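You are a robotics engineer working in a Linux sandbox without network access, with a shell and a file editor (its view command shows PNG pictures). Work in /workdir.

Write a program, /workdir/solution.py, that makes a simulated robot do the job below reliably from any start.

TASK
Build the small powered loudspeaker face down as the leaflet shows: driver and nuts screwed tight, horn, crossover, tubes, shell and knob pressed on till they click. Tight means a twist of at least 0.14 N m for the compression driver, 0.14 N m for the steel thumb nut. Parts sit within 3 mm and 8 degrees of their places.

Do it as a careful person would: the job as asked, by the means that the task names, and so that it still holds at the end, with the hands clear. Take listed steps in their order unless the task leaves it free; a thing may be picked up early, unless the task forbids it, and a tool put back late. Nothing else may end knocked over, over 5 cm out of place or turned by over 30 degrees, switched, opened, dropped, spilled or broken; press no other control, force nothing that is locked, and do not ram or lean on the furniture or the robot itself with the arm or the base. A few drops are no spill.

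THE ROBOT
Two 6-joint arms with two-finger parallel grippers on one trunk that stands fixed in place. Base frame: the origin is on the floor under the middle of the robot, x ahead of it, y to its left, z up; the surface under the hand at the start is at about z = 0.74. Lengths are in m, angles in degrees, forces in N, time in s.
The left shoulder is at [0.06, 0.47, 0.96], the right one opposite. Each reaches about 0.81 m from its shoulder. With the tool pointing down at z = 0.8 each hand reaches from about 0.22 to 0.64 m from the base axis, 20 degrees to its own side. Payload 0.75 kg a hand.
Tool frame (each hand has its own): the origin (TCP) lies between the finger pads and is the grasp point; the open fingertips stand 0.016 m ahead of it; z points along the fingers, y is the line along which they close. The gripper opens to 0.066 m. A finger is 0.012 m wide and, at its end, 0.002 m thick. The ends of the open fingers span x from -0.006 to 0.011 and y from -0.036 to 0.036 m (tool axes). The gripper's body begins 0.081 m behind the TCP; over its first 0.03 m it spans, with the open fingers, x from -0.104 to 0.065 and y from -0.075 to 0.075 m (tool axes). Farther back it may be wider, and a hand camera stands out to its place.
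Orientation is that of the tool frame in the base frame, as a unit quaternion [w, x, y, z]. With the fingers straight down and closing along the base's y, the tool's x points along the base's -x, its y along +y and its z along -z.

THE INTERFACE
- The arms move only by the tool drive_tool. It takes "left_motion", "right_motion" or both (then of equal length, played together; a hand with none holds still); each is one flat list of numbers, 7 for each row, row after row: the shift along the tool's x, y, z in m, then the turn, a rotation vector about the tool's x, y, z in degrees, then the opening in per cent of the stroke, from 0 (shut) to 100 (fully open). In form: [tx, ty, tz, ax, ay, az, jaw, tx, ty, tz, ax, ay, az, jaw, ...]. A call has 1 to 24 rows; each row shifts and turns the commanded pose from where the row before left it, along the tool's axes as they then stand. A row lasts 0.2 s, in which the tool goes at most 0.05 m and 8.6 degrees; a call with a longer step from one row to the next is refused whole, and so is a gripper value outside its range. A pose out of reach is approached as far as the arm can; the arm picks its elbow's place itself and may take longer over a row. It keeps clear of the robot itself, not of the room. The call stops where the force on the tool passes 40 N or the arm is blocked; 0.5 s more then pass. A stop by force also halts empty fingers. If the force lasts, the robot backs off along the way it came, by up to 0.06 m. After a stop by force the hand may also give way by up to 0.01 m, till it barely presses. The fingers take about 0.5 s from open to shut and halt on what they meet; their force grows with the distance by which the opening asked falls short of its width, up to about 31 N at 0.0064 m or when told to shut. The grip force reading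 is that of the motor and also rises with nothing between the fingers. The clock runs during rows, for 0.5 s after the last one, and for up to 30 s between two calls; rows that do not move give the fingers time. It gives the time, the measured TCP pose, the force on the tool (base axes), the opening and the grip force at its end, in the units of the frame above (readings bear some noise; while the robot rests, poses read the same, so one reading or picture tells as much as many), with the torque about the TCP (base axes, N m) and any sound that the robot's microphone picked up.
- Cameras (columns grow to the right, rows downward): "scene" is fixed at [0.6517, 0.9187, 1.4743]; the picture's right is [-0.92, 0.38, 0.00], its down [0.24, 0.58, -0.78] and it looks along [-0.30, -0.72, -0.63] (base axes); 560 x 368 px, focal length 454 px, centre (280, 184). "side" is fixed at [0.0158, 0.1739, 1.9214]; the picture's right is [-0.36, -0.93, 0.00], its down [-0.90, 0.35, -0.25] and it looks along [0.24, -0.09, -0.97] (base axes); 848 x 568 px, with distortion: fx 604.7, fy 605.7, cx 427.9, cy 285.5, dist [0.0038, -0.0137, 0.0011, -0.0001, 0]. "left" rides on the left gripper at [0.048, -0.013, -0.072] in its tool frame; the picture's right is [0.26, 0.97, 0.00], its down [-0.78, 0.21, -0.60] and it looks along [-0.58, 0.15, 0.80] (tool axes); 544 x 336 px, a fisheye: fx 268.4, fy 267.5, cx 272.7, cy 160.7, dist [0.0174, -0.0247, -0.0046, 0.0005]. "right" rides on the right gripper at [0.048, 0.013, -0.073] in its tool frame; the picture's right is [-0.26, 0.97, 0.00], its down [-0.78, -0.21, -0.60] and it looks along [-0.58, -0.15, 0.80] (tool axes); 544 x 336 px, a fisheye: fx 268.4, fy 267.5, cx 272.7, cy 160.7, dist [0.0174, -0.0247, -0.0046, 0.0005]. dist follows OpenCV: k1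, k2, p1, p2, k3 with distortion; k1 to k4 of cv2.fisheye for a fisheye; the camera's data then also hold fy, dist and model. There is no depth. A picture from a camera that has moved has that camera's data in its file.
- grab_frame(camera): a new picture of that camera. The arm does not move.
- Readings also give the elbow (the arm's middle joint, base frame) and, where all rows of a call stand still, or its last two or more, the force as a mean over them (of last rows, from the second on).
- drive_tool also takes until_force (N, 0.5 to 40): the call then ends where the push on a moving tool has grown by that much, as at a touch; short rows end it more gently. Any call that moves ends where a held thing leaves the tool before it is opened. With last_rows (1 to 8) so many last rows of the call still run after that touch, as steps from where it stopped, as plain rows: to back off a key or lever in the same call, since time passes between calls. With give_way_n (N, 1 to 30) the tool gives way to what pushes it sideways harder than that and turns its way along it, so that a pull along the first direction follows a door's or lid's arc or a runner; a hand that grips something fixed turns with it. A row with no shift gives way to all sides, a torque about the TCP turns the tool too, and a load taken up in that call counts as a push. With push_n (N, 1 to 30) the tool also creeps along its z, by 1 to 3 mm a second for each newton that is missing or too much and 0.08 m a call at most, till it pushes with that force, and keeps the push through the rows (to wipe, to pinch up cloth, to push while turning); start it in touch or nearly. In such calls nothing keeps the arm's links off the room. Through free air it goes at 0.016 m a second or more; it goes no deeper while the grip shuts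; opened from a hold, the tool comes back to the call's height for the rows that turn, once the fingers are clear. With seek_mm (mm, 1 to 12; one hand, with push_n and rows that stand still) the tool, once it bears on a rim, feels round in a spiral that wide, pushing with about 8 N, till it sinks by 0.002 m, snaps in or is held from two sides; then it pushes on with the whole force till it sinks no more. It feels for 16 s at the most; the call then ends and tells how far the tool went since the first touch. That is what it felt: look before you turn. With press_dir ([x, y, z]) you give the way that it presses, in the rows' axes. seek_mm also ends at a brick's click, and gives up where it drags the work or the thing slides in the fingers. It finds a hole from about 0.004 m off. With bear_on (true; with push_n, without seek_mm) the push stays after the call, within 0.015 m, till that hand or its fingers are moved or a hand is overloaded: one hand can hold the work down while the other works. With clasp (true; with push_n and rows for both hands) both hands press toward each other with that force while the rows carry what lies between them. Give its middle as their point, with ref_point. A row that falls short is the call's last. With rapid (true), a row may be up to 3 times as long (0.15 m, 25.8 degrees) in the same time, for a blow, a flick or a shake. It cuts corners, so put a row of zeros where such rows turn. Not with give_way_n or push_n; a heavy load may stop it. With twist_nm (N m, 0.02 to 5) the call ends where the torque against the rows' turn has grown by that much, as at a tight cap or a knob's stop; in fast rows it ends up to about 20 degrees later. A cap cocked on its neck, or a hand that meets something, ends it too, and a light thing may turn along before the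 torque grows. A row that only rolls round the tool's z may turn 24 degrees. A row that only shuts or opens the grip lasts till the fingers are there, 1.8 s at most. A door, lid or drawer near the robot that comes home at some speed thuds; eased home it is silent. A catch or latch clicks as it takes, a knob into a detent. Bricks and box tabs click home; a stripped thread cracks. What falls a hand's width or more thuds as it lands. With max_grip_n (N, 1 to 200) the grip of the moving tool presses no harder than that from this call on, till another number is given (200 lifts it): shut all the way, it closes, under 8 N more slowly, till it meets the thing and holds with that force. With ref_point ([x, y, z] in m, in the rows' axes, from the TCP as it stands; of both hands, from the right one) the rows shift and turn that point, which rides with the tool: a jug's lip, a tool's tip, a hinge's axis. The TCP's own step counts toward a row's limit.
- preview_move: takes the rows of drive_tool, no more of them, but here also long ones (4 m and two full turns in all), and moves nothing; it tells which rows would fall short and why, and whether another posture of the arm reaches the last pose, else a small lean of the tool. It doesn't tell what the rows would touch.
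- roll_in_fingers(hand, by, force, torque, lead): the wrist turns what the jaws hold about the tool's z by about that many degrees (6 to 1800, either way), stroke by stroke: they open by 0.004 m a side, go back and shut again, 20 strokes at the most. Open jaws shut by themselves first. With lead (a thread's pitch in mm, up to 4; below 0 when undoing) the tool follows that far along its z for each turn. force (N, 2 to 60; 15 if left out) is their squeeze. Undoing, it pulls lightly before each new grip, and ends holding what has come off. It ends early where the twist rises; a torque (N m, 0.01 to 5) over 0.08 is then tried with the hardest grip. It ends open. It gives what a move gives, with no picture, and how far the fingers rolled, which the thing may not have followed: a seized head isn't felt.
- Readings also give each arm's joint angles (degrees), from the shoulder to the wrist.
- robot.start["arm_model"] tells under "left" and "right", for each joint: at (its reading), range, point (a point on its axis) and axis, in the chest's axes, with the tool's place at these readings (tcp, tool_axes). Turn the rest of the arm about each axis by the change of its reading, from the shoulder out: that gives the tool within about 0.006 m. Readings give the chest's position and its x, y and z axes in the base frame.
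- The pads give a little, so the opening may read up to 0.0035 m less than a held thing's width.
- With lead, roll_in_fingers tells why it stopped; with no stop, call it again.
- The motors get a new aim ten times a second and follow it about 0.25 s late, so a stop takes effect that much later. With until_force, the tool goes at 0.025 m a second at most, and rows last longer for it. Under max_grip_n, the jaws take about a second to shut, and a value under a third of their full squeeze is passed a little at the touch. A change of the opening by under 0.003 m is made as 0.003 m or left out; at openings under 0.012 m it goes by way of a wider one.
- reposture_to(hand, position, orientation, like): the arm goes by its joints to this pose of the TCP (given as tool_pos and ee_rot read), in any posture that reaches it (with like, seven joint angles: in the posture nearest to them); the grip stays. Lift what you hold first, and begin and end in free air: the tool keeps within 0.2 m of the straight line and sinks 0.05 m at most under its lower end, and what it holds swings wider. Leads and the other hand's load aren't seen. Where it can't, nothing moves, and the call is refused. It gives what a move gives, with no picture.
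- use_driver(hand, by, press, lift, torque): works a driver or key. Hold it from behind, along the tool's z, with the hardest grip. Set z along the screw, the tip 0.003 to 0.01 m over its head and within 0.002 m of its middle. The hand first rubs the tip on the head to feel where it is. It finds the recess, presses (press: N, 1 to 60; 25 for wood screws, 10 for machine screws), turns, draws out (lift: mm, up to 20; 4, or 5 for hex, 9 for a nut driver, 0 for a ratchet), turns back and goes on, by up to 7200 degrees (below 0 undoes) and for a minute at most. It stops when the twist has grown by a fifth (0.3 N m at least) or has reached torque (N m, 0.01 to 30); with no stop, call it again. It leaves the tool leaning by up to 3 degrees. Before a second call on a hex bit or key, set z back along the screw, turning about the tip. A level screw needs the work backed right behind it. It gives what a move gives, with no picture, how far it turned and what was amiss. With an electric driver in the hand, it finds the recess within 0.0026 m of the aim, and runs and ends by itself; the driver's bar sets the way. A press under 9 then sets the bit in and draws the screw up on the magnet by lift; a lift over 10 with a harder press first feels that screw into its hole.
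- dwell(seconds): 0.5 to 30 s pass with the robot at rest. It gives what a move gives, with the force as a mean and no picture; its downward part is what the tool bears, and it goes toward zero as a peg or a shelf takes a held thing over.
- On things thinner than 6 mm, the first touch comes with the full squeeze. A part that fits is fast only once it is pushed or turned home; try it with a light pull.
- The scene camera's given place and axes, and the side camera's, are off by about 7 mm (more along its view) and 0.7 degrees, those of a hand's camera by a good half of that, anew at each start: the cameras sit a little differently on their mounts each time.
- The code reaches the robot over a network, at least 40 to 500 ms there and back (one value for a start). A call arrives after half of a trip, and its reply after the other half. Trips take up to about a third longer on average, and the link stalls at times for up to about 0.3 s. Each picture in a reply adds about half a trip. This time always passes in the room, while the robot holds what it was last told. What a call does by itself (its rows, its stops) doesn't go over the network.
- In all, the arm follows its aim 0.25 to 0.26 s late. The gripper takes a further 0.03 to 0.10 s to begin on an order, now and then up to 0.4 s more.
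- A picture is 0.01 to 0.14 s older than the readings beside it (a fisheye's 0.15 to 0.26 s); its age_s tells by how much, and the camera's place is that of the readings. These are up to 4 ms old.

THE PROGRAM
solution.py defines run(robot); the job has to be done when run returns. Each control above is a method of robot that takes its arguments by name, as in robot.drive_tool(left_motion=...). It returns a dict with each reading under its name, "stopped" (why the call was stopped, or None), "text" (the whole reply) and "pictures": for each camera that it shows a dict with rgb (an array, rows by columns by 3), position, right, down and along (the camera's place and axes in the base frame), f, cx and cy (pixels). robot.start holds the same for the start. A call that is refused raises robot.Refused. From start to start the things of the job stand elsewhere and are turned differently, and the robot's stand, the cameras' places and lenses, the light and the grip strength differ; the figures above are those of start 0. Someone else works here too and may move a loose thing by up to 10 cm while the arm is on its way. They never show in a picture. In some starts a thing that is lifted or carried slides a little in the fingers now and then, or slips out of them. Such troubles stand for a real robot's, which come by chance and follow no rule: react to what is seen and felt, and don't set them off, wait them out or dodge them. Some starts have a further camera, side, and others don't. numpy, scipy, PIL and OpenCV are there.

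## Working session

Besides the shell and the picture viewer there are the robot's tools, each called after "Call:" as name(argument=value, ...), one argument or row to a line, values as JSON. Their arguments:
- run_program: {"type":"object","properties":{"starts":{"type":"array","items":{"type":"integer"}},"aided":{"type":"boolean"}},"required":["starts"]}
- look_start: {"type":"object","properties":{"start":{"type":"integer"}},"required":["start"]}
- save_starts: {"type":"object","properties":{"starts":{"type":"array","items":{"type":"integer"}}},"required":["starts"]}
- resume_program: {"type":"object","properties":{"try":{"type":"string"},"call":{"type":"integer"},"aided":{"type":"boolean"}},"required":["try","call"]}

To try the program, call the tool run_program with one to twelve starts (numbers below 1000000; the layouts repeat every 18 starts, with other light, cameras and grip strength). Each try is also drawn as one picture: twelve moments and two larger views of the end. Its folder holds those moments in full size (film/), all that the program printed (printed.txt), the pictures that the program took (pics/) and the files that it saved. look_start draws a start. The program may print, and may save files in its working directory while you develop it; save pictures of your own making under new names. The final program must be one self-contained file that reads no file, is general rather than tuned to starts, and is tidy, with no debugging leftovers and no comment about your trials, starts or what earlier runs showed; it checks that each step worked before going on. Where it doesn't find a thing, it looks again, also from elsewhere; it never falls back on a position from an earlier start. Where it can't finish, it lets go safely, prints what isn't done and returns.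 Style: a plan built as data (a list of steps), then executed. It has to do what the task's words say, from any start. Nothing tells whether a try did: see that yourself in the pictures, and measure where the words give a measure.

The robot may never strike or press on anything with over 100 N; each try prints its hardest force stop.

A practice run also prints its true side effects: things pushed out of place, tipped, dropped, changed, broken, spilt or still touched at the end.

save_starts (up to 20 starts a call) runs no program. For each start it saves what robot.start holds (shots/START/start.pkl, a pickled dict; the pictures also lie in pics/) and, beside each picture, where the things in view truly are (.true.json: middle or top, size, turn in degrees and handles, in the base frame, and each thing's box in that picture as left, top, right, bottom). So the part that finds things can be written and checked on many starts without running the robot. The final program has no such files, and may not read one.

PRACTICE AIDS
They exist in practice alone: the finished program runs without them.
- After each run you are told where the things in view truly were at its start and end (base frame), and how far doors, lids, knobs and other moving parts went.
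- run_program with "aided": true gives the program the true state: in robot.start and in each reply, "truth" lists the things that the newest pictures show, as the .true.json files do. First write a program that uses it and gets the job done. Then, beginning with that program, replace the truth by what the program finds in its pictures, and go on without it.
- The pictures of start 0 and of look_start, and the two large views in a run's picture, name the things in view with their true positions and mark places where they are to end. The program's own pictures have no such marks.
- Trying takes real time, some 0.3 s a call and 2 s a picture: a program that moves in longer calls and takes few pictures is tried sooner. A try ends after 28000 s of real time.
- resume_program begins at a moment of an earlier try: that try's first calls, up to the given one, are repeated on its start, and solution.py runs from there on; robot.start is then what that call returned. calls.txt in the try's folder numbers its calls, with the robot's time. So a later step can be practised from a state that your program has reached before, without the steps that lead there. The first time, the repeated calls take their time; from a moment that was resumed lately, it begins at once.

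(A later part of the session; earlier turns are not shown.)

```bash
cd /workdir && cat src/h_eyes.py src/ia_survey.py
```

```text
# ---------------------------------------------------------------- looking

POOR_MATCH, FAIR_MATCH, GOOD_MATCH = 0.33, 0.41, 0.5
CREEP_IN_HAND, CREEP_ON_TABLE = ((0.5, 0.1, 0.5), (0.2, 0.8, 0.2)), ((0.1, 0.1, 0), (0, 0, 0.05))


class HandPicture(Picture):
    """A picture of a hand camera, with the arm's reading and the edges that things should show in it."""

    def __init__(self, arm, reply, room):
        super().__init__(reply["pictures"][arm.hand], room)
        self.arm, self.reading, self.pose, self.fingers, self.seen = arm, arm.reply, arm.camera(), [], {}

    @property
    def fresh(self):
        return self.reading is self.arm.reply

    def shows(self, thing, alone=False):
        """Share of the edges of a thing and of the parts on it that are there; -1 if too few are in view."""
        edges = [e for t, e in self.seen.items() if thing is (t if alone else t.root())]
        weight = sum(e.weight.sum() for e in edges)
        return sum(e.support() * e.weight.sum() for e in edges) / weight if weight > 8 else -1.0


class Eyes:
    """Takes pictures with the hand cameras and fits the belief to them."""

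    def __init__(self, robot, belief, room):
        self.robot, self.belief, self.room, self.things = robot, belief, room, room.things

    def snap(self, arm, reply=None):
        """The hand camera's picture in a reply, or a new one."""
        arm.picture = HandPicture(arm, reply or self.robot.grab_frame(camera=arm.hand), self.room)
        return arm.picture

    @staticmethod
    def fingers(arm, values=None):
        tool = inverse(arm.camera_seat(values))
        apart = pose((0, arm.opening / 2, 0))
        return [(FINGER, tool @ apart), (FINGER, tool @ MIRROR @ apart)]

    def in_view(self, arm, picture):
        camera = inverse(arm.camera())
        return [thing for thing in self.things
                if picture.sees(picture.project(apply(camera @ thing.pose(), thing.shape.corners))).any()]

    def fitter(self, arm, picture, group, others=(), looser=np.zeros(6)):
        """A fit of a group of things, or of the fingers if it is empty, and the values that it works on."""
        slot = np.unique([*arm.seat, *(i for thing in group for i in (*thing.slots(), *arm.slots()))])
        cov = self.belief.cov[np.ix_(slot, slot)]
        if group:
            own = np.searchsorted(slot, group[0].root().slot)
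            cov[own, own] += looser ** 2
        camera = inverse(arm.camera())
        hiding = [(t.shape, camera @ t.pose()) for t in others] + (self.fingers(arm) if group else [])

        def bodies_of(step):
            values = self.belief.mean.copy()
            values[slot] += step
            view = inverse(arm.camera(values))
            return [(t.shape, view @ t.pose(values)) for t in group] or self.fingers(arm, values)

        return slot, Fit(picture, bodies_of, hiding, cov)

    def find_seat(self, arm, picture):
        """Finds from the fingers how the camera sits on the hand."""
        slot, fit = self.fitter(arm, picture, [])
        results = []
        for offset in np.vstack([np.zeros(3), 4 * MM * np.eye(3), -4 * MM * np.eye(3)]):
            fit.x = np.linalg.solve(fit.root, np.r_[offset, 0, 0, 0])
            results.append((fit.refine((20, 10, 4, 2)).support(), fit.values, fit.cov))
        self.belief.revise(slot, *max(results, key=lambda result: result[0])[1:])

    def match(self, arm, picture, group, others, insist):
        """Fits a rigid group of things; if told to insist, also further off than they were thought to be."""
        slot, fit = self.fitter(arm, picture, group, others)
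        if not fit.settle():
            return {}
        if insist and fit.support() < GOOD_MATCH and fit.weight() > 15:
            root = group[0].root()
            looser = spread_of(4, 8) if root.parent else spread_of((9, 9, 0), (0, 0, 5))
            _, wider = self.fitter(arm, picture, group, others, looser)
            least = max(POOR_MATCH, fit.support()) + 0.1
            if wider.settle() and wider.support() > least and wider.found() > 1.25 * fit.found():
                self.belief.loosen(root.slot, looser)
                fit = wider
        if fit.support() > POOR_MATCH:
            self.belief.revise(slot, fit.values, fit.cov)
        return {thing: edges for thing, edges in zip(group, fit.edges) if edges.weight.sum() > 5}

    def absorb(self, arm, picture):
        """Fits the belief to a picture."""
        things, eye, groups, seen = self.in_view(arm, picture), arm.camera()[:3, 3], {}, {}
        for thing in things:
            groups.setdefault(thing.root(), []).append(thing)
        distance = {root: np.linalg.norm(apply(root.pose(), root.shape.corners) - eye, axis=1).min() for root in groups}
        size = {root: root.shape.size / distance[root] for root in groups}
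        for rank, root in enumerate(sorted(groups, key=lambda root: (root is not arm.held, -size[root]))):
            if rank < 2 or distance[root] < 0.3 or rank < 6 and distance[root] < 0.45:
                root.loosen(*(CREEP_IN_HAND if root is arm.held else CREEP_ON_TABLE))
                others = [thing for thing in things if thing.root() is not root]
                seen.update(self.match(arm, picture, groups[root], others, distance[root] < 0.25))
        picture.pose, picture.fingers, picture.seen = arm.camera(), self.fingers(arm), seen
        return picture

    def look(self, arm):
        return self.absorb(arm, self.snap(arm))

    def surplus(self, picture, thing, place):
        """By how much the edges that a thing would have near a place are more there than not."""
        view, pivot = inverse(picture.pose), pose(apply(place, thing.shape.corners.mean(0)))
        others = picture.fingers + [(t.shape, view @ t.pose()) for t in self.things if t is not thing]
        fit = Fit(picture, lambda step: [(thing.shape, view @ pivot @ nudge(step) @ inverse(pivot) @ place)], others,
                  np.diag(spread_of((2.5, 2.5, 1), (1, 1, 8)) ** 2), 2.0)
        return fit.found() - 0.5 * fit.weight() if fit.settle() else 0.0

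    def review(self, pictures):
        """Fits the belief to earlier pictures."""
        for picture in pictures:
            now = picture.arm.reply
            picture.arm.note(picture.reading)
            self.absorb(picture.arm, picture)
            picture.arm.note(now)
# ---------------------------------------------------------------- finding things

# Log of red and of blue over green, less those of the table, and their spreads.
HUES = {
    "table": (0, 0, 0.04, 0.04), "neutral": (0.16, 0.14, 0.06, 0.06), "wood": (0.37, -0.21, 0.07, 0.07),
    "yellow": (0.27, -0.6, 0.1, 0.22), "red": (1.0, 0, 0.28, 0.1), "orange": (0.68, -0.39, 0.13, 0.15),
    "blue": (-0.32, 0.65, 0.17, 0.17), "green": (-0.38, -0.25, 0.18, 0.1),
}
LOOKS = [*HUES, "dark", "drab", "as expected", "not drab"]
ALIKE = {"brass": "yellow", "copper": "yellow", "black": "dark", "shell": "drab", "finger": "dark"}
LOOK_OF = np.array([LOOKS.index(ALIKE.get(m, m if m in HUES else "neutral")) for m in MATERIALS])
DRAB, EXPECTED, NOT_DRAB = range(len(LOOKS) - 3, len(LOOKS))
PLOT, LAYER, BORDER, FAR_ABOVE = 4 * MM, 6 * MM, 56, 20.0
PLOTS = np.stack(np.meshgrid(np.arange(0.16, 0.9, PLOT), np.arange(-0.78, 0.78, PLOT), indexing="ij"), -1)


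def halved(image):
    return cv2.resize(image, None, fx=0.5, fy=0.5, interpolation=cv2.INTER_AREA)


def hues_of(picture):
    """For each square of four pixels its hue, the log of its lightness, and whether it is well lit or burnt out."""
    logs = np.log(halved(picture.smooth) + 8)
    light = logs.max(-1)
    return logs[..., ::2] - logs[..., 1:2], light, light > np.percentile(light, 90) - 0.7, light > np.log(258)


def table_hue(pictures):
    """The hue that a camera gives the table: the commonest greenish one in its pictures."""
    hues = np.vstack([hue[lit & ~burnt & (hue.mean(-1) < -0.08)] for hue, _, lit, burnt in map(hues_of, pictures)])
    counts, bounds, _ = np.histogram2d(*hues.T, 60, [(-0.52, 0.08)] * 2)
    return bounds[list(np.unravel_index(cv2.GaussianBlur(counts, (0, 0), 2).argmax(), counts.shape))] + 0.005


def looks_of(picture):
    """How far each square of four pixels has each look, and whether it tells anything."""
    hue, light, lit, burnt = hues_of(picture)
    hue = hue - picture.arm.tint
    greenish = (np.abs(hue) < 0.1).all(-1) & lit
    if (greenish & ~burnt).sum() > 120:
        hue = hue - np.median(hue[greenish & ~burnt], 0)
    mat = (greenish | burnt).astype(np.float32) + 1e-4
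    level = cv2.blur(cv2.blur(light * mat, (31, 31)), (31, 31)) / cv2.blur(cv2.blur(mat, (31, 31)), (31, 31))
    odds = np.stack([(1 + (np.square((hue[..., 0] - r) / dr) + np.square((hue[..., 1] - b) / db)) / 4) ** -3
                     / np.sqrt(dr * db) for r, b, dr, db in HUES.values()], -1)
    dark = 1 / (1 + np.exp(np.minimum((light - level + 0.65) / 0.12, 20)))
    odds[..., 0] *= 1 - dark
    odds /= odds.sum(-1, keepdims=True)
    looks = np.dstack([odds, dark, np.maximum(odds[..., 1], dark)]).astype(np.float32)
    return looks, ~(burnt & (level > np.log(245))) & (halved(picture.usable) > 0)


def template(bodies):
    """Groups of points on the top of bodies and round them, each with its look and its weight."""
    span = int(max(np.abs(apply(place, shape.corners)[:, :2]).max() for shape, place in bodies) / PLOT) + 4
    flat = (np.indices((2 * span + 1,) * 2).reshape(2, -1).T - span) * PLOT
    rays = unit(np.c_[flat, np.full(len(flat), -FAR_ABOVE)])
    depth, material, _ = cast_all([(shape, lifted(place, -FAR_ABOVE)) for shape, place in bodies], rays)
    inside = np.isfinite(depth)
    top = np.where(inside, FAR_ABOVE + depth * rays[:, 2], -1).astype(np.float32)
    beside = cv2.dilate(top.reshape(2 * span + 1, -1), np.ones((5, 5))).ravel()
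    chance, groups, ring = np.random.default_rng(0), [], ~inside & (beside > -1)

    def add(look, chosen, heights, count, weight):
        groups.append((look, chance.permutation(np.c_[flat, heights][chosen])[:count], weight))

    for look in np.unique(LOOK_OF[material[inside]]):
        chosen = inside & (LOOK_OF[material] == look)
        if chosen.sum() > max(5, 0.015 * inside.sum()):
            add(look, chosen, top, 100 if look == DRAB else 40, 1.0)
    if top.max() > 0.08:
        add(NOT_DRAB, ring, beside, 100, 1.0)
        return groups
    for quarter in range(4):
        chosen = ring & (flat @ about("z", 90 * quarter)[:2, :2] >= 0).all(1)
        add(EXPECTED, chosen, 0 * beside, 15, 0.11)
        add(EXPECTED, chosen, beside, 15, 0.11)
    return groups


def placed(bodies, place):
    return [(shape, place @ own) for shape, own in bodies]


class Survey:
    """Pictures from known places, laid over each other on level planes above the table."""

    def __init__(self, pictures, things):
        self.pictures, self.things, self.layers, self.evidence = pictures, things, {}, []
        for picture in pictures:
            looks, telling = looks_of(picture)
            rows, columns = np.indices(telling.shape) * 2 + 0.5
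            rays = picture.rays(np.stack([columns, rows], -1).reshape(-1, 2))
            material = cast_all(self.known(picture), rays)[1].reshape(rows.shape)
            telling &= cv2.dilate((material == MATERIALS.index("finger")).astype(np.uint8), np.ones((5, 5))) == 0
            expected = np.take_along_axis(looks, LOOK_OF[material][..., None], -1)
            evidence = np.dstack([looks * (1 - expected * (material > 0)[..., None]), expected, np.ones_like(expected)])
            self.evidence.append((evidence * telling[..., None]).astype(np.float32))

    def known(self, picture):
        return picture.fingers + placed([(thing.shape, thing.pose()) for thing in self.things], inverse(picture.pose))

    def layer(self, number):
        """The share of each look at each plot, so many layers over the table."""
        if number not in self.layers:
            total = np.zeros((*PLOTS.shape[:2], len(LOOKS)), np.float32)
            points = np.dstack([PLOTS, np.full(PLOTS.shape[:2], TABLE + number * LAYER)])
            for picture, evidence in zip(self.pictures, self.evidence):
                seen = apply(inverse(picture.pose), points)
                weight = (0.35 ** 2 / np.square(seen).sum(-1, keepdims=True)) ** 1.5
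                pixels = picture.project(seen).astype(np.float32) / 2 - 0.25
                total += cv2.remap(evidence, pixels, None, cv2.INTER_LINEAR) * weight
            shares = (total + 0.1 * 0.02) / (total[..., -1:] + 0.02)
            shares[..., DRAB] **= 4
            shares[..., NOT_DRAB] = 1 - shares[..., DRAB]
            self.layers[number] = np.pad(shares.transpose(2, 0, 1), ((0, 0), (BORDER, BORDER), (BORDER, BORDER)))
        return self.layers[number]

    def scores(self, groups, place):
        """How well a template fits, at each plot, when it is turned and raised by a pose."""
        product = np.ones(PLOTS.shape[:2], np.float32)
        for look, points, weight in groups:
            offsets = np.rint(apply(place, points) / (PLOT, PLOT, LAYER)).astype(int)
            share = sum(self.layer(k)[look, BORDER + i:, BORDER + j:][:len(product), :product.shape[1]]
                        for i, j, k in offsets) / len(offsets)
            product *= (0.1 + 0.9 * share) ** weight
        return product ** (1 / sum(group[2] for group in groups))

    def guesses(self, bodies, rest, floor=0.0, allowed=True):
        """The likeliest poses of bodies with their scores, best first; a rest is a pose with its distinct yaws."""
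        (place, yaws), groups = rest, template(placed(bodies, rest[0]))
        scores = np.array([self.scores(groups, flat_pose(0, 0, floor, yaw)) for yaw in yaws])
        best = (scores.max(0) * allowed).astype(np.float32)
        peaks = map(tuple, np.argwhere((best >= cv2.dilate(best, np.ones((7, 7)))) & (best > 0.3)))
        return [(float(best[i, j]), flat_pose(*PLOTS[i, j], TABLE + floor, yaws[scores[:, i, j].argmax()]) @ place)
                for i, j in sorted(peaks, key=lambda peak: -best[peak])[:8]]

    def score(self, bodies, place):
        i, j = np.maximum(np.rint((place[:2, 3] - PLOTS[0, 0]) / PLOT).astype(int), 1)
        groups = template(placed(bodies, pose((0, 0, place[2, 3] - TABLE), place[:3, :3])))
        return float(self.scores(groups, np.eye(4))[i - 1:i + 2, j - 1:j + 2].max(initial=0))

    def confirm(self, bodies, place):
        """Fits bodies to the pictures that show most of them; gives the share of their edges shown, and their pose."""
        pivot, views, steps, supports = pose(place[:3, 3]), [], [], []
        doubt = 3 + 15 * bodies[0][0].size

        def moved(step):
            return pivot @ nudge(step) @ inverse(pivot) @ place

        for picture in self.pictures:
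            others = self.known(picture)
            edges = [Edges(picture, *body, others, 8) for body in placed(bodies, inverse(picture.pose) @ place)]
            views.append((sum(e.weight.sum() for e in edges), picture, others))
        views.sort(key=lambda view: -view[0])
        for weight, picture, others in views[:4]:
            fit = Fit(picture, lambda step: placed(bodies, inverse(picture.pose) @ moved(step)), others,
                      np.diag(spread_of((doubt, doubt, 1.5), (1, 1, 5)) ** 2), 3.0)
            if weight > 0.4 * views[0][0] and fit.settle():
                steps.append(fit.values * (1, 1, 0, 0, 0, 1))
                supports.append(fit.support())
        if not steps:
            return 0.0, place
        return float(np.mean(sorted(supports)[-3:])), moved(np.average(steps, 0, np.square(supports) + 1e-6))

    def chart(self, room):
        """Marks the table top in the room, and as tall all that is on it and is no part of the job."""
        plots = ((np.dstack(np.indices(CELLS)) * CELL + CORNER - PLOTS[0, 0]) / PLOT + BORDER)[..., ::-1]
        table, expected = (cv2.remap(self.layer(0)[look], plots.astype(np.float32), None, cv2.INTER_LINEAR)
                           for look in (0, EXPECTED))
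        table = cv2.morphologyEx((table > 0.6).astype(np.uint8), cv2.MORPH_OPEN, disc(0.02))
        top = cv2.fillConvexPoly(np.zeros_like(table), cv2.convexHull(cv2.findNonZero(table)), 1)
        parts = np.zeros_like(table)
        for thing in self.things:
            cells = np.stack(cells_of(apply(thing.pose(), thing.shape.corners))[::-1], 1)
            cv2.fillConvexPoly(parts, cv2.convexHull(cells.astype(np.int32)), 1)
        strange = np.maximum.accumulate(top, 0) & (expected < 0.4) & (cv2.dilate(parts, disc(0.02)) == 0)
        strange = cv2.morphologyEx(strange.astype(np.uint8), cv2.MORPH_OPEN, disc(0.02)) > 0
        room.furnish((top > 0) & ~strange, np.where(strange, TALL, TABLE))
```

```bash
cd /workdir && cat src/f_belief.py src/g_arm.py; cat dev/harness.py
```

```text
# ---------------------------------------------------------------- belief

TABLE = 0.74


def spread_of(shift, degrees):
    return np.r_[np.broadcast_to(shift, 3) * MM, np.radians(np.broadcast_to(degrees, 3))]


class Belief:
    """One normal distribution over the errors of both arms and of the poses of all things."""

    def __init__(self):
        self.mean, self.cov, self.prior = np.zeros(0), np.zeros((0, 0)), np.zeros(0)

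    def state(self):
        return self.mean.copy(), self.cov.copy()

    def restore(self, state):
        self.mean, self.cov = (array.copy() for array in state)

    def relax(self):
        """Takes back some of the doubt that there was at first."""
        self.cov = 0.95 * self.cov + 0.05 * np.diag(self.prior ** 2)

    def add(self, spread):
        slot = np.arange(len(spread)) + len(self.mean)
        self.mean, self.cov = np.pad(self.mean, (0, len(slot))), np.pad(self.cov, (0, len(slot)))
        self.prior = np.r_[self.prior, spread]
        self.loosen(slot, spread)
        return slot

    def loosen(self, slot, spread, keep=1.0):
        self.mean[slot] *= keep
        self.cov[slot] *= keep
        self.cov[:, slot] *= keep
        self.cov[slot, slot] += np.square(spread) + 1e-12

    def revise(self, slot, step, cov):
        """Takes over a better estimate of some values, and what follows from it for the others."""
        before = self.cov[np.ix_(slot, slot)]
        gain = np.linalg.solve(before, self.cov[slot]).T
        self.mean = self.mean + gain @ step
        self.cov = self.cov + gain @ (cov - before) @ gain.T
        self.cov = (self.cov + self.cov.T) / 2 + 1e-14 * np.eye(len(self.mean))


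class Thing:
    """A part that rests on the table or rides on a hand or on another part."""

    def __init__(self, belief, kind, handling):
        self.belief, self.kind, self.handling = belief, kind, handling
        self.slot = belief.add(spread_of((10, 10, 0), (0, 0, 4)))
        self.put(None, np.eye(4), np.zeros(6))

    @property
    def shape(self):
        return SHAPES[self.kind]

    def put(self, parent, anchor, spread, pivot=None):
        """Starts a new estimate of its pose in the parent's frame; it may be off by turns about the pivot."""
        self.parent, self.anchor, self.pivot = parent, anchor, anchor[:3, 3] if pivot is None else np.array(pivot)
        self.belief.loosen(self.slot, spread, keep=0.0)

    def local(self, values=None):
        step = (self.belief.mean if values is None else values)[self.slot]
        rotation = turn(step[3:])
        return pose(step[:3] + self.pivot - rotation @ self.pivot, rotation) @ self.anchor

    def pose(self, values=None):
        return self.parent.pose(values) @ self.local(values) if self.parent else self.local(values)

    def slots(self):
        return [*self.slot, *(self.parent.slots() if self.parent else ())]

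    def root(self):
        return self.parent.root() if isinstance(self.parent, Thing) else self

    def loosen(self, shift, degrees):
        self.belief.loosen(self.slot, spread_of(shift, degrees))

    def may_slide(self, shift, degrees):
        self.loosen((shift, shift, 0), (0, 0, degrees))
# ---------------------------------------------------------------- arms

STROKE = 0.066
SOFTNESS = np.radians([0.17, 0.168, 0.168, 0.6, 0.6, 0.0])
FRICTION = np.radians([0.24, 0.09, 0.06, 0.12, 0.05, 0.2])
LOAD_FRICTION = np.radians([0.0, 0.088, 0.1, 0.1, 0.1, 0.0])
SLACK = np.radians([0.07, 0.07, 0.07, 0.15, 0.15, 0.25])
MOST_ROWS = 24


class Trouble(Exception):
    """A step did not go as it should."""


class Arm:
    """One arm: where it truly is by its readings and their estimated errors, and how to get it somewhere."""

    def __init__(self, robot, belief, hand):
        start = robot.start
        self.robot, self.belief, self.hand = robot, belief, hand
        self.kinematics = Kinematics(start["arm_model"][hand], np.array(start["chest position"]))
        self.mount = inverse(tool_of(start, hand)) @ Picture(start["pictures"][hand]).read
        self.offsets = belief.add(np.radians([0.9, 0.9, 1.2, 2.5, 2.2, 3.2]))
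        self.sag = belief.add(np.radians([0.03, 0.06]))
        self.stand = belief.add(spread_of(2.0, (0.25, 0.25, 0.01)))
        self.reach = belief.add(np.array([0.3, 0.3, 1.5]) * MM)
        self.slack = belief.add(SLACK)
        self.seat = belief.add(spread_of(3.0, 0.3))
        self.side = np.sign(self.kinematics.shoulder[1])
        self.held, self.load, self.width, self.jaw, self.pushing = None, 0.0, 0.0, 100.0, 0.0
        self.picture, self.tint, self.clicks, self.halted = None, None, 0, False
        self.q = self.kinematics.solve(tool_of(start, hand))
        self.way = np.zeros(6)
        self.note(start)

    def note(self, reply):
        q = self.kinematics.solve(tool_of(reply, self.hand))
        moved = np.degrees(np.abs(q - self.q)).max()
        keep = np.exp(-moved / 12) * (0.85 if moved > 0.15 else 1.0)
        self.belief.loosen(self.slack, SLACK * np.sqrt(1 - keep ** 2), keep)
        self.q, self.opening, self.reply = q, reply[self.hand + "_grip_width"], reply
        self.torque = self.kinematics.weight(q, self.load)

    def slots(self):
        return [*self.offsets, *self.sag, *self.stand, *self.reach, *self.slack]

    def frames(self, values, torque):
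        """Joint errors, and the errors before the shoulder and after the last joint."""
        errors = values[self.offsets] + values[self.slack]
        errors[1:3] += values[self.sag] * torque[1:3]
        shoulder = self.kinematics.shoulder
        return errors, pose(shoulder) @ nudge(values[self.stand]) @ pose(-shoulder), pose(values[self.reach])

    def pose(self, values=None, q=None):
        errors, before, after = self.frames(self.belief.mean if values is None else values, self.torque)
        return before @ self.kinematics.forward((self.q if q is None else q) + errors) @ after

    def camera_seat(self, values=None):
        step = (self.belief.mean if values is None else values)[self.seat]
        return pose(step[:3]) @ self.mount @ pose(rotation=turn(step[3:]))

    def camera(self, values=None):
        return self.pose(values) @ self.camera_seat(values)

    def joints_for(self, tool):
        """What the joints read when the tool is truly there."""
        torque = self.kinematics.weight(self.kinematics.solve(tool), self.load)
        errors, before, after = self.frames(self.belief.mean, torque)
        return self.kinematics.solve(inverse(before) @ tool @ inverse(after)) - errors

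    def lead(self, q, way):
        """How far the command is ahead of joints that move this way."""
        torque = self.kinematics.weight(q, self.load)
        return way * (FRICTION + LOAD_FRICTION * np.abs(torque)) - SOFTNESS * torque

    def call(self, control, **arguments):
        reply = getattr(self.robot, control)(**arguments)
        self.note(reply)
        self.clicks += any("heard" in line and "snap" in line for line in reply["text"].splitlines())
        if reply["stopped"]:
            self.halted, self.pushing = True, 0.0
        return reply

    def brace(self):
        """A stop makes the measured pose the command; this gives the command its lead again."""
        if self.halted:
            self.halted, self.way, forward = False, np.zeros(6), self.kinematics.forward
            self.drive(split_step(inverse(forward(self.q)) @ forward(self.q + self.lead(self.q, self.way)), self.jaw))

    def hold(self, thing, load=0.0):
        self.held, self.load, self.width = thing, load, self.opening

    def has_lost(self):
        return self.held is not None and self.opening < 0.4 * self.width

    def drive(self, rows, **options):
        return self.call("drive_tool", **{self.hand + "_motion": [float(v) for row in rows for v in row]}, **options)

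    def follow(self, path, rest=0, **options):
        """Leads the joint readings along a path, with the command ahead by the joints' sag and friction."""
        self.brace()
        rows, way, last = [], np.zeros(6), self.q
        command = self.kinematics.forward(self.q + self.lead(self.q, self.way))
        for q in path:
            going = np.abs(q - last) > np.radians(0.06)
            way, last = np.where(going, np.sign(q - last), way), np.where(going, q, last)
            before, command = command, self.kinematics.forward(q + self.lead(q, way))
            rows += split_step(inverse(before) @ command, self.jaw)
        rows += [[0] * 6 + [self.jaw]] * rest
        self.way = way
        for first in range(0, len(rows), MOST_ROWS):
            reply = self.drive(rows[first:first + MOST_ROWS], **options)
            if reply["stopped"]:
                break
        return reply

    def path_to(self, tool, start, stride, degrees=7.0):
        """Joint path on which the wrist goes straight and the tool turns about the vertical as far as it can.

        Where that would twist the forearm round, the hand's joints turn evenly instead.
        """
        kinematics, goal = self.kinematics, self.joints_for(tool)
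        a, b = kinematics.forward(start), kinematics.forward(goal)
        change = b[:3, :3] @ a[:3, :3].T
        tilt = rotvec(about("z", -yaw_of(change)) @ change)
        wrists = [p[:3, 3] - kinematics.hand * p[:3, 2] for p in (a, b)]
        rolled = np.degrees(goal[0] - start[0] - goal[5] + start[5] - goal[3] * np.cos(goal[4])
                            + start[3] * np.cos(start[4]))
        yaw = rolled + wrap(yaw_of(change) - rolled)
        count = int(np.ceil(1.25 * max(norm(b[:3, 3] - a[:3, 3]) / stride,
                                       np.hypot(yaw, np.degrees(norm(tilt))) / degrees, 0.1)))
        path, shares = [], np.arange(1, count + 1) / count
        shares = 0.5 * shares + 0.25 * (1 - np.cos(np.pi * shares))
        for share in shares:
            rotation = about("z", share * yaw) @ turn(share * tilt) @ a[:3, :3]
            wrist = wrists[0] + share * (wrists[1] - wrists[0])
            q = kinematics.solve(pose(wrist + kinematics.hand * rotation[:, 2], rotation))
            expected = start[5] + share * (goal[5] - start[5])
            q[5] = expected + np.radians(wrap(np.degrees(q[5] - expected)))
            path.append(q)
        twists, bends = np.degrees(np.transpose(path)[3:5])
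        if np.abs(twists).max() > 82 or bends.min() < 9 or np.abs(np.diff([start, *path], axis=0)).max() > 0.45:
            for q, share in zip(path, shares):
                q[3:] = start[3:] + share * (goal[3:] - start[3:])
        return path

    def path_through(self, tools, stride):
        path = [self.q]
        for tool in tools:
            path += self.path_to(tool, path[-1], stride)
        return path[1:]

    def move(self, *tools, stride=0.04, rest=0, **options):
        return self.follow(self.path_through(tools, stride), rest, **options)

    def is_wound(self):
        """Whether the forearm has rolled over into the other posture."""
        return abs(self.reply[self.hand + "_joint angles"][4]) > 110

    def unwind(self, tool):
        q = self.kinematics.solve(tool)
        x, y, z, w = Rotation.from_matrix(tool[:3, :3]).as_quat()
        self.call("reposture_to", hand=self.hand, position=tool[:3, 3].tolist(), orientation=[w, x, y, z],
                  like=np.insert(np.degrees(q * self.kinematics.signs), 2, 0).tolist())
        self.halted = True

    def miss(self, tool):
        """Distance and angle from the tool to a pose."""
        step = step_of(inverse(self.pose()) @ tool)
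        return norm(step[:3]), float(np.degrees(norm(step[3:])))

    def settle(self, tool, within):
        """Corrects the pose till it is good enough, asking a little less each time, and less of the height."""
        for leeway in (1, 1.3, 1.6, 2, 2.4, 2.8):
            if norm((self.pose() - tool)[:3, 3] * (1, 1, 0.55)) < leeway * within and self.miss(tool)[1] < 0.8 * leeway:
                break
            self.move(tool, stride=0.01, rest=1)

    def aim_jaws(self, opening):
        self.jaw = float(np.clip(100 * opening / STROKE, 0, 100))

    def still(self, rows, **options):
        return self.drive([[0] * 6 + [self.jaw]] * rows, **options)

    def grip(self, opening, force=200):
        self.aim_jaws(opening)
        return self.still(1, max_grip_n=force)

    def roll(self, degrees, pace, rest=0, **options):
        """Turns the last joint alone, by pace degrees a row; gives the reply and how far it went.

        That shakes the other joints a little way out of their friction.
        """
        count, before = min(int(abs(degrees) / pace) + 1, MOST_ROWS - rest), self.q[5]
        rows = [[0] * 5 + [np.clip(degrees / count, -pace, pace), self.jaw]] * count
        reply = self.drive(rows + [[0] * 6 + [self.jaw]] * rest, **options)
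        self.way = self.way * (1 - min(abs(degrees) / 1200, 0.25))
        return reply, float(np.degrees(self.q[5] - before))

    def bear_down(self, force):
        """Adds to the downward push by leading the command as far as the soft joints give to that force."""
        self.brace()
        kinematics = self.kinematics
        give = SOFTNESS * (kinematics.weight(self.q, force / 9.81) - kinematics.weight(self.q))
        step = step_of(inverse(kinematics.forward(self.q)) @ kinematics.forward(self.q + give))
        rows = [[*share * step[:3], *np.degrees(share * step[3:]), self.jaw] for share in (0.4, 0.35, 0.25, 0, 0)]
        self.pushing += force
        return self.drive(rows)

    def ease(self):
        if self.pushing:
            self.bear_down(-self.pushing)

    def press(self, force, rows=4, **options):
        """Creeps straight down till the tool pushes with this force."""
        self.brace()
        here, lower = (self.kinematics.forward(self.joints_for(lifted(self.pose(), -depth))) for depth in (0, 0.01))
        down = unit((inverse(here) @ lower)[:3, 3])
        return self.still(rows, push_n=force, press_dir=down.tolist(), **options)


def split_step(step, jaw):
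    """Rows short enough for the robot that make up a step of the tool."""
    spin = rotvec(step[:3, :3])
    count = int(max(norm(step[:3, 3]) / 0.049, np.degrees(norm(spin)) / 8.5)) + 1
    return [[*(turn(-spin * i / count) @ step[:3, 3] / count), *np.degrees(spin / count), jaw] for i in range(count)]
"""dev harness: logging wrapper, truth helpers"""
from lib import *
NAMES={'speaker baffle':'baffle','woofer':'woofer','amplifier plate':'amplifier','tweeter horn':'horn','compression driver':'driver','crossover board':'crossover','steel thumb nut':'nut','yellow volume knob':'knob','red port tube':'tube','rear shell':'shell'}
def true_pose(t):
    x,y,z=t['centre']; n=NAMES[t['name']]
    if n=='tube' and t['tilt']>45: return flat_pose(x,y,z,t['yaw'])@pose(rotation=about('x',90))@pose((0,0,-.0275))
    T=flat_pose(x,y,t['foot_top_z'][0] if t['foot_top_z'][0]>.742 else .74,t['yaw'])
    return T@pose((-.015,0,0)) if n=='shell' else T
def start_truth(s):
    th={}
    for c in('side','scene','left','right'):
        for t in json.load(open(f'/workdir/shots/{s%18}/pics/000_{c}.true.json'))['things']:
            if t['name'] in NAMES: th[(t['name'],tuple(t['centre']))]=t
    return [(NAMES[t['name']],true_pose(t)) for t in th.values()]
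def start_no(): return int(os.getcwd().split('start')[-1].split('_')[0])
def truth_of(rep):
    t=rep.get('truth') or []
    return t['things'] if isinstance(t,dict) else t
LOG=None
def log(*a):
    global LOG
    if LOG is None: LOG=open('log.txt','a')
    print(*a,file=LOG,flush=True)
import re,signal
LIMIT=[2100]
def _dog(*a): raise RuntimeError('watchdog')
try: signal.signal(signal.SIGVTALRM,_dog)
except ValueError: pass
def extra(text):
    return ' | '.join(l for l in text.split('\n') if l and not re.match(r'(stopped in|left_|right_|chest|clock|left joints allow|right joints allow|truth)',l))[:600]
class Rec:
    def __init__(s,robot,n=0):
        s.r=robot; s.log=[]; s.start=robot.start; s.Refused=robot.Refused; s.n=n; s.truth=truth_of(robot.start)
    def __getattr__(s,name):
        if name.startswith('__'): raise AttributeError(name)
        def f(**kw):
            signal.setitimer(signal.ITIMER_VIRTUAL,0)
            if s.n>LIMIT[0]: raise RuntimeError('call limit')
            r=getattr(s.r,name)(**kw); s.n+=1; signal.setitimer(signal.ITIMER_VIRTUAL,200)
            if name=='grab_frame':
                with open('calls.pkl','ab') as fh: pickle.dump((s.n,name,kw,{'pictures':r['pictures'],'truth':truth_of(r)}),fh)
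            else:
                with open('calls.pkl','ab') as fh: pickle.dump((s.n,name,kw,{k:v for k,v in r.items() if k not in('pictures','truth')},[(a.load,a.pushing) for a in getattr(s,'arms',[])]),fh)
            if name=='grab_frame': s.truth=truth_of(r)
            else:
                h=kw.get('hand') or ('left' if 'left_motion' in kw else 'right')
                o={k:(len(v)//7 if k.endswith('motion') else np.round(v,2).tolist() if not isinstance(v,str) else v) for k,v in kw.items()}
                log(f"  #{s.n} t={r.get('clock')} {name} {o} pos={r.get(h+'_tool_pos')} F={r.get(h+'_wrist_force')} M={r.get(h+'_moment')} w={r.get(h+'_grip_width')} g={r.get(h+'_finger_force')} {'STOP '+str(r['stopped']) if r['stopped'] else ''} {extra(r['text'])}")
            return r
        return f
def fmt(T): 
    return f"({T[0,3]*1e3:.1f},{T[1,3]*1e3:.1f},{T[2,3]*1e3:.1f}) yaw {yaw_of(T):.1f} tilt {angle_between(T[:3,2],UP):.1f}"
def true_room(room,things):
    b=[t for t in things if t.kind=='baffle'][0].pose()
    X,Y=np.meshgrid(CORNER[0]+CELL*np.arange(CELLS[0]),CORNER[1]+CELL*np.arange(CELLS[1]),indexing='ij')
    room.top=(X>max(b[0,3]-.26,.19))&(X<b[0,3]+.3)&(Y>-.54)&(Y<.66)
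    lx=b[0,3]+.19
    room.ground=np.maximum(room.ground,np.where((X>lx)&(abs(Y-b[1,3])<.28),np.minimum(.745+(X-lx)*1.4,1.01),0)).astype(np.float32)
    room.top&=room.ground<.741
def show_room(room,f=None,extra=()):
    h=room.relief().heights; im=cv2.applyColorMap(np.clip((h-.74)/.13*255,0,255).astype(np.uint8),cv2.COLORMAP_TURBO)
    im[(h<.741)&room.top]=(200,230,200)
    for t,T in extra:
        p=apply(T,outline_of(t)); im[cells_of(p)]=0; cv2.polylines(im,[cv2.convexHull(np.stack(cells_of(p)[::-1],1).astype(np.int32))],True,(0,0,0))
    im=im[130:450,150:800][::-1,::-1].copy()
    if f: cv2.imwrite(f,im)
    return im

def rel(a,b): return (step_of(inverse(a)@b)*[1e3,1e3,1e3,57.3,57.3,57.3]).round(1)
def versus(robot,t):
    """estimate minus truth: x,y,z(foot),yaw, true tilt"""
    c=[u for u in getattr(robot,'truth',[]) if NAMES.get(u['name'])==t.kind]
    if not c: return ''
    T=t.pose(); P=apply(T,t.shape.corners); mid=apply(T,(t.shape.corners.min(0)+t.shape.corners.max(0))/2)
    u=min(c,key=lambda u:norm(mid-u['centre'])); d=(mid-u['centre'])*1e3; h=HANDLING[t.kind]
    return f"[{d[0]:.0f},{d[1]:.0f},{d[2]:.0f}"+(f",{wrap(yaw_of(T)-u['yaw'],360/h.turns):.0f}d" if h.turns<ROUND else '')+(f" tilt {angle_between(T[:3,2],UP):.0f}/{u['tilt']}" if u['tilt'] not in(0,90) or t.parent is not None and not isinstance(t.parent,Thing) else '')+']'
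_absorb=Eyes.absorb
def absorb(self,arm,picture,*a,**k):
    t=time.process_time(); r=_absorb(self,arm,picture,*a,**k); n=getattr(self.robot,'n',0)
    os.makedirs('fit',exist_ok=True); cv2.imwrite(f'fit/{n:04d}_{arm.hand}.jpg',draw(picture,r.seen.values()),[cv2.IMWRITE_JPEG_QUALITY,85])
    pickle.dump((arm.hand,arm.camera(),arm.pose(),arm.opening,[(u.kind,u.pose(),u is arm.held,u.parent is not None) for u in self.things],getattr(self.robot,'truth',[]),picture.data),open(f'fit/{n:04d}.pkl','wb'))
    log(f"  #{n} look {arm.hand} {time.process_time()-t:.1f}s",' '.join(f'{t.kind[:4]}:{e.support():.2f}/{e.weight.sum():.0f}{versus(self.robot,t)}' for t,e in r.seen.items()))
    return r
Eyes.absorb=absorb
def brief(v):
    if isinstance(v,Leg): return f'Leg({v.arm.hand} {v.thing.kind} tilt {angle_between(-(v.thing.pose()@v.twin@v.grip)[:3,2],UP):.0f} from {fmt(v.thing.pose())} to {fmt(v.goal)} cost {v.cost:.1f} last={v.last})'
    if isinstance(v,Arm): return v.hand
    if isinstance(v,Thing): return v.kind
    if isinstance(v,Step): return v.name
    if isinstance(v,list) and v and isinstance(v[0],Step): return v[0].name
    if isinstance(v,np.ndarray) and v.shape==(4,4): return fmt(v)
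    if isinstance(v,(float,int,str)): return str(v)
    return '_'
def trace(cls,*names):
    for name in names:
        def wrapped(self,*a,_f=getattr(cls,name),_n=name,**k):
            log(f'{_n}',' '.join(brief(v) for v in a)); return _f(self,*a,**k)
        setattr(cls,name,wrapped)
Worker=Fitter; trace(Porter,'carry','lay','drag','restation','unblock'); trace(Scout,'take_stock'); trace(Fitter,'seat','screw','fit','press_on','release')
_let=Worker.let_go
def let_go(arm,parent,anchor,spread):
    log('let_go: held vs anchor',rel((parent.pose() if parent else np.eye(4))@anchor,arm.held.pose())); return _let(arm,parent,anchor,spread)
Porter.let_go=staticmethod(let_go)
def holders(w): return (w.eyes,*w.arms)
def save(w,tag=''):
    r=w.eyes.robot; w.n=r.n; st=w.start; w.start=None
    for o in holders(w): o.robot=None
    pickle.dump(w,open(f'cp{r.n}.pkl','wb')); log('CHECKPOINT',r.n,tag)
    for o in holders(w): o.robot=r
    w.start=st
def restore(robot,f):
    w=pickle.load(open(f,'rb')); r=Rec(robot,w.n); r.arms=w.arms
    for o in holders(w): o.robot=r
    return w
_persist=Fitter.persist
def persist(self,action,steps):
    save(self,steps[0].name); return _persist(self,action,steps)
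Fitter.persist=persist
def dev_run(robot,resume=None,until=None):
    """the whole job, or from a checkpoint; until = name of first step not to do"""
    import traceback
    try:
        if resume: w=restore(robot,resume)
        else:
            pickle.dump(dict(robot.start),open('start.pkl','wb')); r=Rec(robot); w=Fitter(r); r.arms=w.arms; w.take_over(); tr=start_truth(start_no()); E=[]
            for t in w.things:
                c=t.shape.corners.mean(0); d,T=min(((norm(apply(t.pose(),c)-apply(T,c)),T) for k,T in tr if k==t.kind),key=lambda x:x[0])
                E.append(f"{t.kind[:3]}{d*1e3:.0f}"+(f"/{wrap(yaw_of(t.pose())-yaw_of(T),360/t.handling.turns):.0f}" if t.handling.turns<ROUND else ''))
            log('SURVEY',' '.join(E),[t.kind for t in w.missing]); show_room(w.room,'room.png')
        if until=='survey': return
        if not w.done and not w.placed: w.persist(w.restation,PLAN)
        for i,st in enumerate(PLAN):
            if st.name==until: break
            if st not in w.done: w.persist(w.fit,PLAN[i:])
        save(w,'end'); w.release()
        for a in w.arms: w.park(a)
        log('FINISHED',w.arms[0].reply['clock'],w.arms[1].reply['clock']); print('finished')
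    except Exception: log('CRASH',traceback.format_exc()); print('crash')

_init=Picture.__init__
def init(self,data,room=None): _init(self,data,room or Room([])); self.data=data
Picture.__init__=init
class Frame: pass
def frames(run,only=None):
    fs=[f for f in sorted(glob.glob(f'/workdir/runs/{run}/fit/*.pkl')) if '0000' not in f]; ps=[f for f in sorted(glob.glob(f'/workdir/runs/{run}/pics/*.png')) if '/000_' not in f]
    for i,f in enumerate(fs):
        n=int(f[-8:-4])
        if only is not None and n not in only: continue
        d=pickle.load(open(f,'rb')); F=Frame(); F.n=n; F.run=run; F.hand,F.camera,F.tool,F.opening,F.things,F.truth=d[:6]
        F.picture=Picture(d[6]) if len(d)>6 else load(ps[i]); F.picture.pose=F.camera; v=inverse(F.camera); ap=pose((0,F.opening/2,0))
        F.fingers=[(FINGER,v@F.tool@ap),(FINGER,v@F.tool@MIRROR@ap)]; F.bodies=[(k,v@T) for k,T,*_ in F.things]
        yield F
import lib; lib.log=lambda *a:log(*a); lib.rel=rel; lib.fmt=fmt
DROP=[0,None]
_follow=Arm.follow
DROPS={}
def follow(self,path,rest=0,**o):
    if DROP[0] and self.held and self.load and len(path)>9 and sys._getframe(3).f_code.co_name=='fly' and self.opening>.005:
        if DROP[1] is None: DROP[1]=np.random.default_rng(start_no())
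        kind=self.held.kind; p=DROP[0] if self.held.handling.turns==ROUND else 2.5*DROP[0] if kind not in DROPS else 0
        if DROP[1].random()<p and sys._getframe(6).f_code.co_name!='release':
            DROPS[kind]=1; k=int(DROP[1].integers(4,min(len(path)-2,26))); d=self.drive; n=[0]
            def drive(rows,**oo):
                rows=[list(r) for r in rows]
                for i,r in enumerate(rows):
                    if n[0]+i>=k-2: r[6]=min(100*(self.width+.014)/STROKE,100)
                n[0]+=len(rows); return d(rows,**oo)
            self.brace(); self.drive=drive
            try: _follow(self,path[:k+1])
            finally: del self.drive
            log('INJECTED DROP',kind,fmt(self.held.pose())); self.aim_jaws(self.opening); self.still(2); return self.grip(0)
    return _follow(self,path,rest,**o)
Arm.follow=follow
import fcntl,gc
def _locked(f):
    def g(*a,**k):
        with open(f'/tmp/heavy{os.getpid()//2%3}.lock','w') as fh:
            fcntl.flock(fh,fcntl.LOCK_EX); r=f(*a,**k); gc.collect(); return r
    return g
Scout.find_missing=_locked(Scout.find_missing); Scout.find_baffle=_locked(Scout.find_baffle)
```

```bash
cd /workdir && grep -n "TROUBLE" runs/031_start*/log.txt | cut -c1-170; n=$(grep -n "open fingers caught" runs/031_start145/log.txt | head -1 | cut -d: -f1); sed -n "$((n-26)),$((n+3))p" runs/031_start145/log.txt | cut -c1-260
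```

```text
runs/031_start136/log.txt:1039:TROUBLE second port tube the tube does not click
runs/031_start137/log.txt:541:TROUBLE crossover the crossover is not on its site
runs/031_start137/log.txt:836:TROUBLE first port tube the tube does not click
runs/031_start138/log.txt:839:TROUBLE first port tube the tube does not click
runs/031_start138/log.txt:1000:TROUBLE second port tube the tube does not click
runs/031_start139/log.txt:215:TROUBLE woofer the woofer is not where it was
runs/031_start139/log.txt:935:TROUBLE second port tube the tube does not click
runs/031_start140/log.txt:222:TROUBLE woofer the baffle is not where it was
runs/031_start141/log.txt:239:TROUBLE woofer the woofer is not where it was
runs/031_start141/log.txt:955:TROUBLE first port tube the tube does not click
runs/031_start142/log.txt:909:TROUBLE second port tube the tube does not click
runs/031_start142/log.txt:1141:TROUBLE amplifier plate the amplifier does not go in
runs/031_start142/log.txt:1462:TROUBLE volume knob the knob is not where it was
runs/031_start143/log.txt:1013:TROUBLE first port tube the tube does not click
runs/031_start143/log.txt:1262:TROUBLE first plate nut the nut slipped out of the fingers
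runs/031_start145/log.txt:807:TROUBLE first port tube the tube does not click
runs/031_start145/log.txt:972:TROUBLE second port tube the tube does not click
runs/031_start145/log.txt:1318:TROUBLE first plate nut the open fingers caught on something
  #972 t=1703.3 drive_tool {'left_motion': 13, 'twist_nm': 0.21} pos=[0.415, 0.0837, 0.8775] F=[2.0, -1.3, -0.2] M=[-0.07, 0.06, 0.03] w=0.0185 g=32.8  
  rolled 23 Progress(turned=2362.3540177102577, careful=1, proofs=1) [ 0.4  0.   1.3 -0.1 -0.2 -0. ]
  #973 t=1704.1 drive_tool {'left_motion': 1, 'max_grip_n': 200} pos=[0.4147, 0.0843, 0.8753] F=[2.0, -1.7, -0.5] M=[0.03, 0.02, 0.01] w=0.0285 g=0.0  
  #974 t=1705.5 drive_tool {'left_motion': 4, 'twist_nm': 0.16} pos=[0.413, 0.0857, 0.8752] F=[-1.5, 1.9, 0.2] M=[-0.02, -0.03, 0.02] w=0.0285 g=0.2  
  #975 look left 0.6s shel:0.74/182[-2,-2,-0,0d] ampl:0.88/137[-2,-1,-0,1d] nut:0.86/70[-3,-2,1]
  #976 t=1708.2 drive_tool {'left_motion': 7} pos=[0.4144, 0.0842, 0.907] F=[-0.8, -0.1, -1.1] M=[-0.01, -0.04, -0.01] w=0.0285 g=0.1  
  #977 t=1709.8 drive_tool {'left_motion': 5} pos=[0.4164, 0.082, 0.953] F=[-0.5, 0.6, -1.0] M=[-0.02, -0.04, 0.0] w=0.0285 g=0.1  
  #978 look left 0.2s shel:0.95/136[-3,-2,-0,0d] ampl:0.89/90[-3,-1,-0,1d] nut:0.73/27[-3,-2,1]
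  #979 t=1711.8 drive_tool {'left_motion': 5} pos=[0.4148, 0.0815, 0.9112] F=[0.5, -0.7, 0.5] M=[0.0, 0.03, 0.04] w=0.0285 g=0.0  
  #980 look left 0.2s shel:0.97/145[-3,-2,-0,0d] ampl:0.88/141[-3,-1,-0,1d] nut:0.69/47[-3,-1,1]
  #981 t=1714.0 drive_tool {'left_motion': 6} pos=[0.4153, 0.0803, 0.8792] F=[0.9, -0.1, 0.1] M=[0.01, 0.02, -0.03] w=0.0285 g=0.0  
  #982 t=1714.9 drive_tool {'left_motion': 2} pos=[0.4138, 0.0804, 0.8807] F=[2.3, -2.9, 0.2] M=[-0.01, 0.0, 0.04] w=0.0285 g=0.1  
  #983 t=1715.9 drive_tool {'left_motion': 2} pos=[0.4146, 0.081, 0.8809] F=[-1.5, 0.9, -1.3] M=[0.01, 0.0, 0.0] w=0.0285 g=0.0  
  #984 t=1716.9 drive_tool {'left_motion': 1, 'max_grip_n': 200} pos=[0.4147, 0.081, 0.881] F=[-1.3, 1.0, -0.3] M=[0.01, -0.2, -0.02] w=0.0198 g=33.1  
  #985 t=1721.3 drive_tool {'left_motion': 13, 'twist_nm': 0.21} pos=[0.4156, 0.0824, 0.8816] F=[-0.7, 0.5, -0.3] M=[0.08, -0.02, 0.0] w=0.0187 g=33.1  
  rolled 24 Progress(turned=2386.3787368480007, careful=0, proofs=1) [ 0.4  0.   1.5 -0.1 -0.2 -0. ]
  #986 t=1722.3 drive_tool {'left_motion': 1, 'max_grip_n': 200} pos=[0.4161, 0.0819, 0.8817] F=[-1.0, 2.0, -1.0] M=[-0.03, -0.01, 0.04] w=0.0288 g=0.1  
  #987 t=1723.7 drive_tool {'left_motion': 4, 'twist_nm': 0.16} pos=[0.4159, 0.0824, 0.8826] F=[-0.6, 1.9, -0.2] M=[0.0, -0.01, 0.0] w=0.0288 g=0.1  
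  #988 look left 0.7s shel:0.78/198[-3,-2,-0,-0d] ampl:0.89/155[-3,-1,-0,1d] nut:0.76/70[-3,-1,1]
  #989 t=1725.5 drive_tool {'left_motion': 2} pos=[0.4165, 0.0807, 0.8803] F=[-1.5, 2.7, -0.3] M=[0.01, -0.01, -0.01] w=0.0288 g=0.1  
  #990 t=1726.5 drive_tool {'left_motion': 2} pos=[0.4166, 0.0783, 0.8809] F=[-2.4, 3.2, -0.2] M=[-0.01, -0.03, 0.04] w=0.0288 g=0.0  
  #991 t=1727.6 drive_tool {'left_motion': 1, 'max_grip_n': 17} pos=[0.4173, 0.0766, 0.881] F=[-0.7, 2.1, 0.0] M=[0.0, -0.02, 0.04] w=0.0198 g=15.3  
  #992 t=1730.7 drive_tool {'left_motion': 21, 'twist_nm': 0.09} pos=[0.4065, 0.0705, 0.8805] F=[-0.3, -1.2, 3.7] M=[0.06, -0.02, 0.0] w=0.0 g=26.1 STOP stopped in row 6 (left hand): the held thing left the tool; the commanded pose is now the measured one 
  rolled 90 Progress(turned=2476.4942486315817, careful=4, proofs=0) [ 0.4  0.   1.3 -0.1 -0.2 -0. ]
  #993 t=1731.7 drive_tool {'left_motion': 1, 'max_grip_n': 200} pos=[0.4069, 0.0695, 0.8807] F=[1.1, -1.4, 0.0] M=[0.02, 0.07, 0.01] w=0.029 g=0.0  
  #994 t=1733.6 drive_tool {'left_motion': 6, 'twist_nm': 0.16} pos=[0.4033, 0.0652, 0.882] F=[-0.2, 2.0, 0.9] M=[-0.04, 0.03, -0.02] w=0.029 g=0.7 STOP stopped in row 5 (left hand): the torque grew by the amount asked; the commanded pose is now the measured o
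TROUBLE first plate nut the open fingers caught on something
release 
  #995 t=1734.4 drive_tool {'left_motion': 1} pos=[0.4039, 0.0647, 0.8849] F=[0.3, -0.1, -1.5] M=[0.01, 0.04, -0.06] w=0.029 g=0.1  
  #996 t=1736.0 drive_tool {'left_motion': 5} pos=[0.4037, 0.064, 0.9216] F=[0.4, 0.0, -1.5] M=[-0.02, -0.03, 0.02] w=0.029 g=0.0  
```

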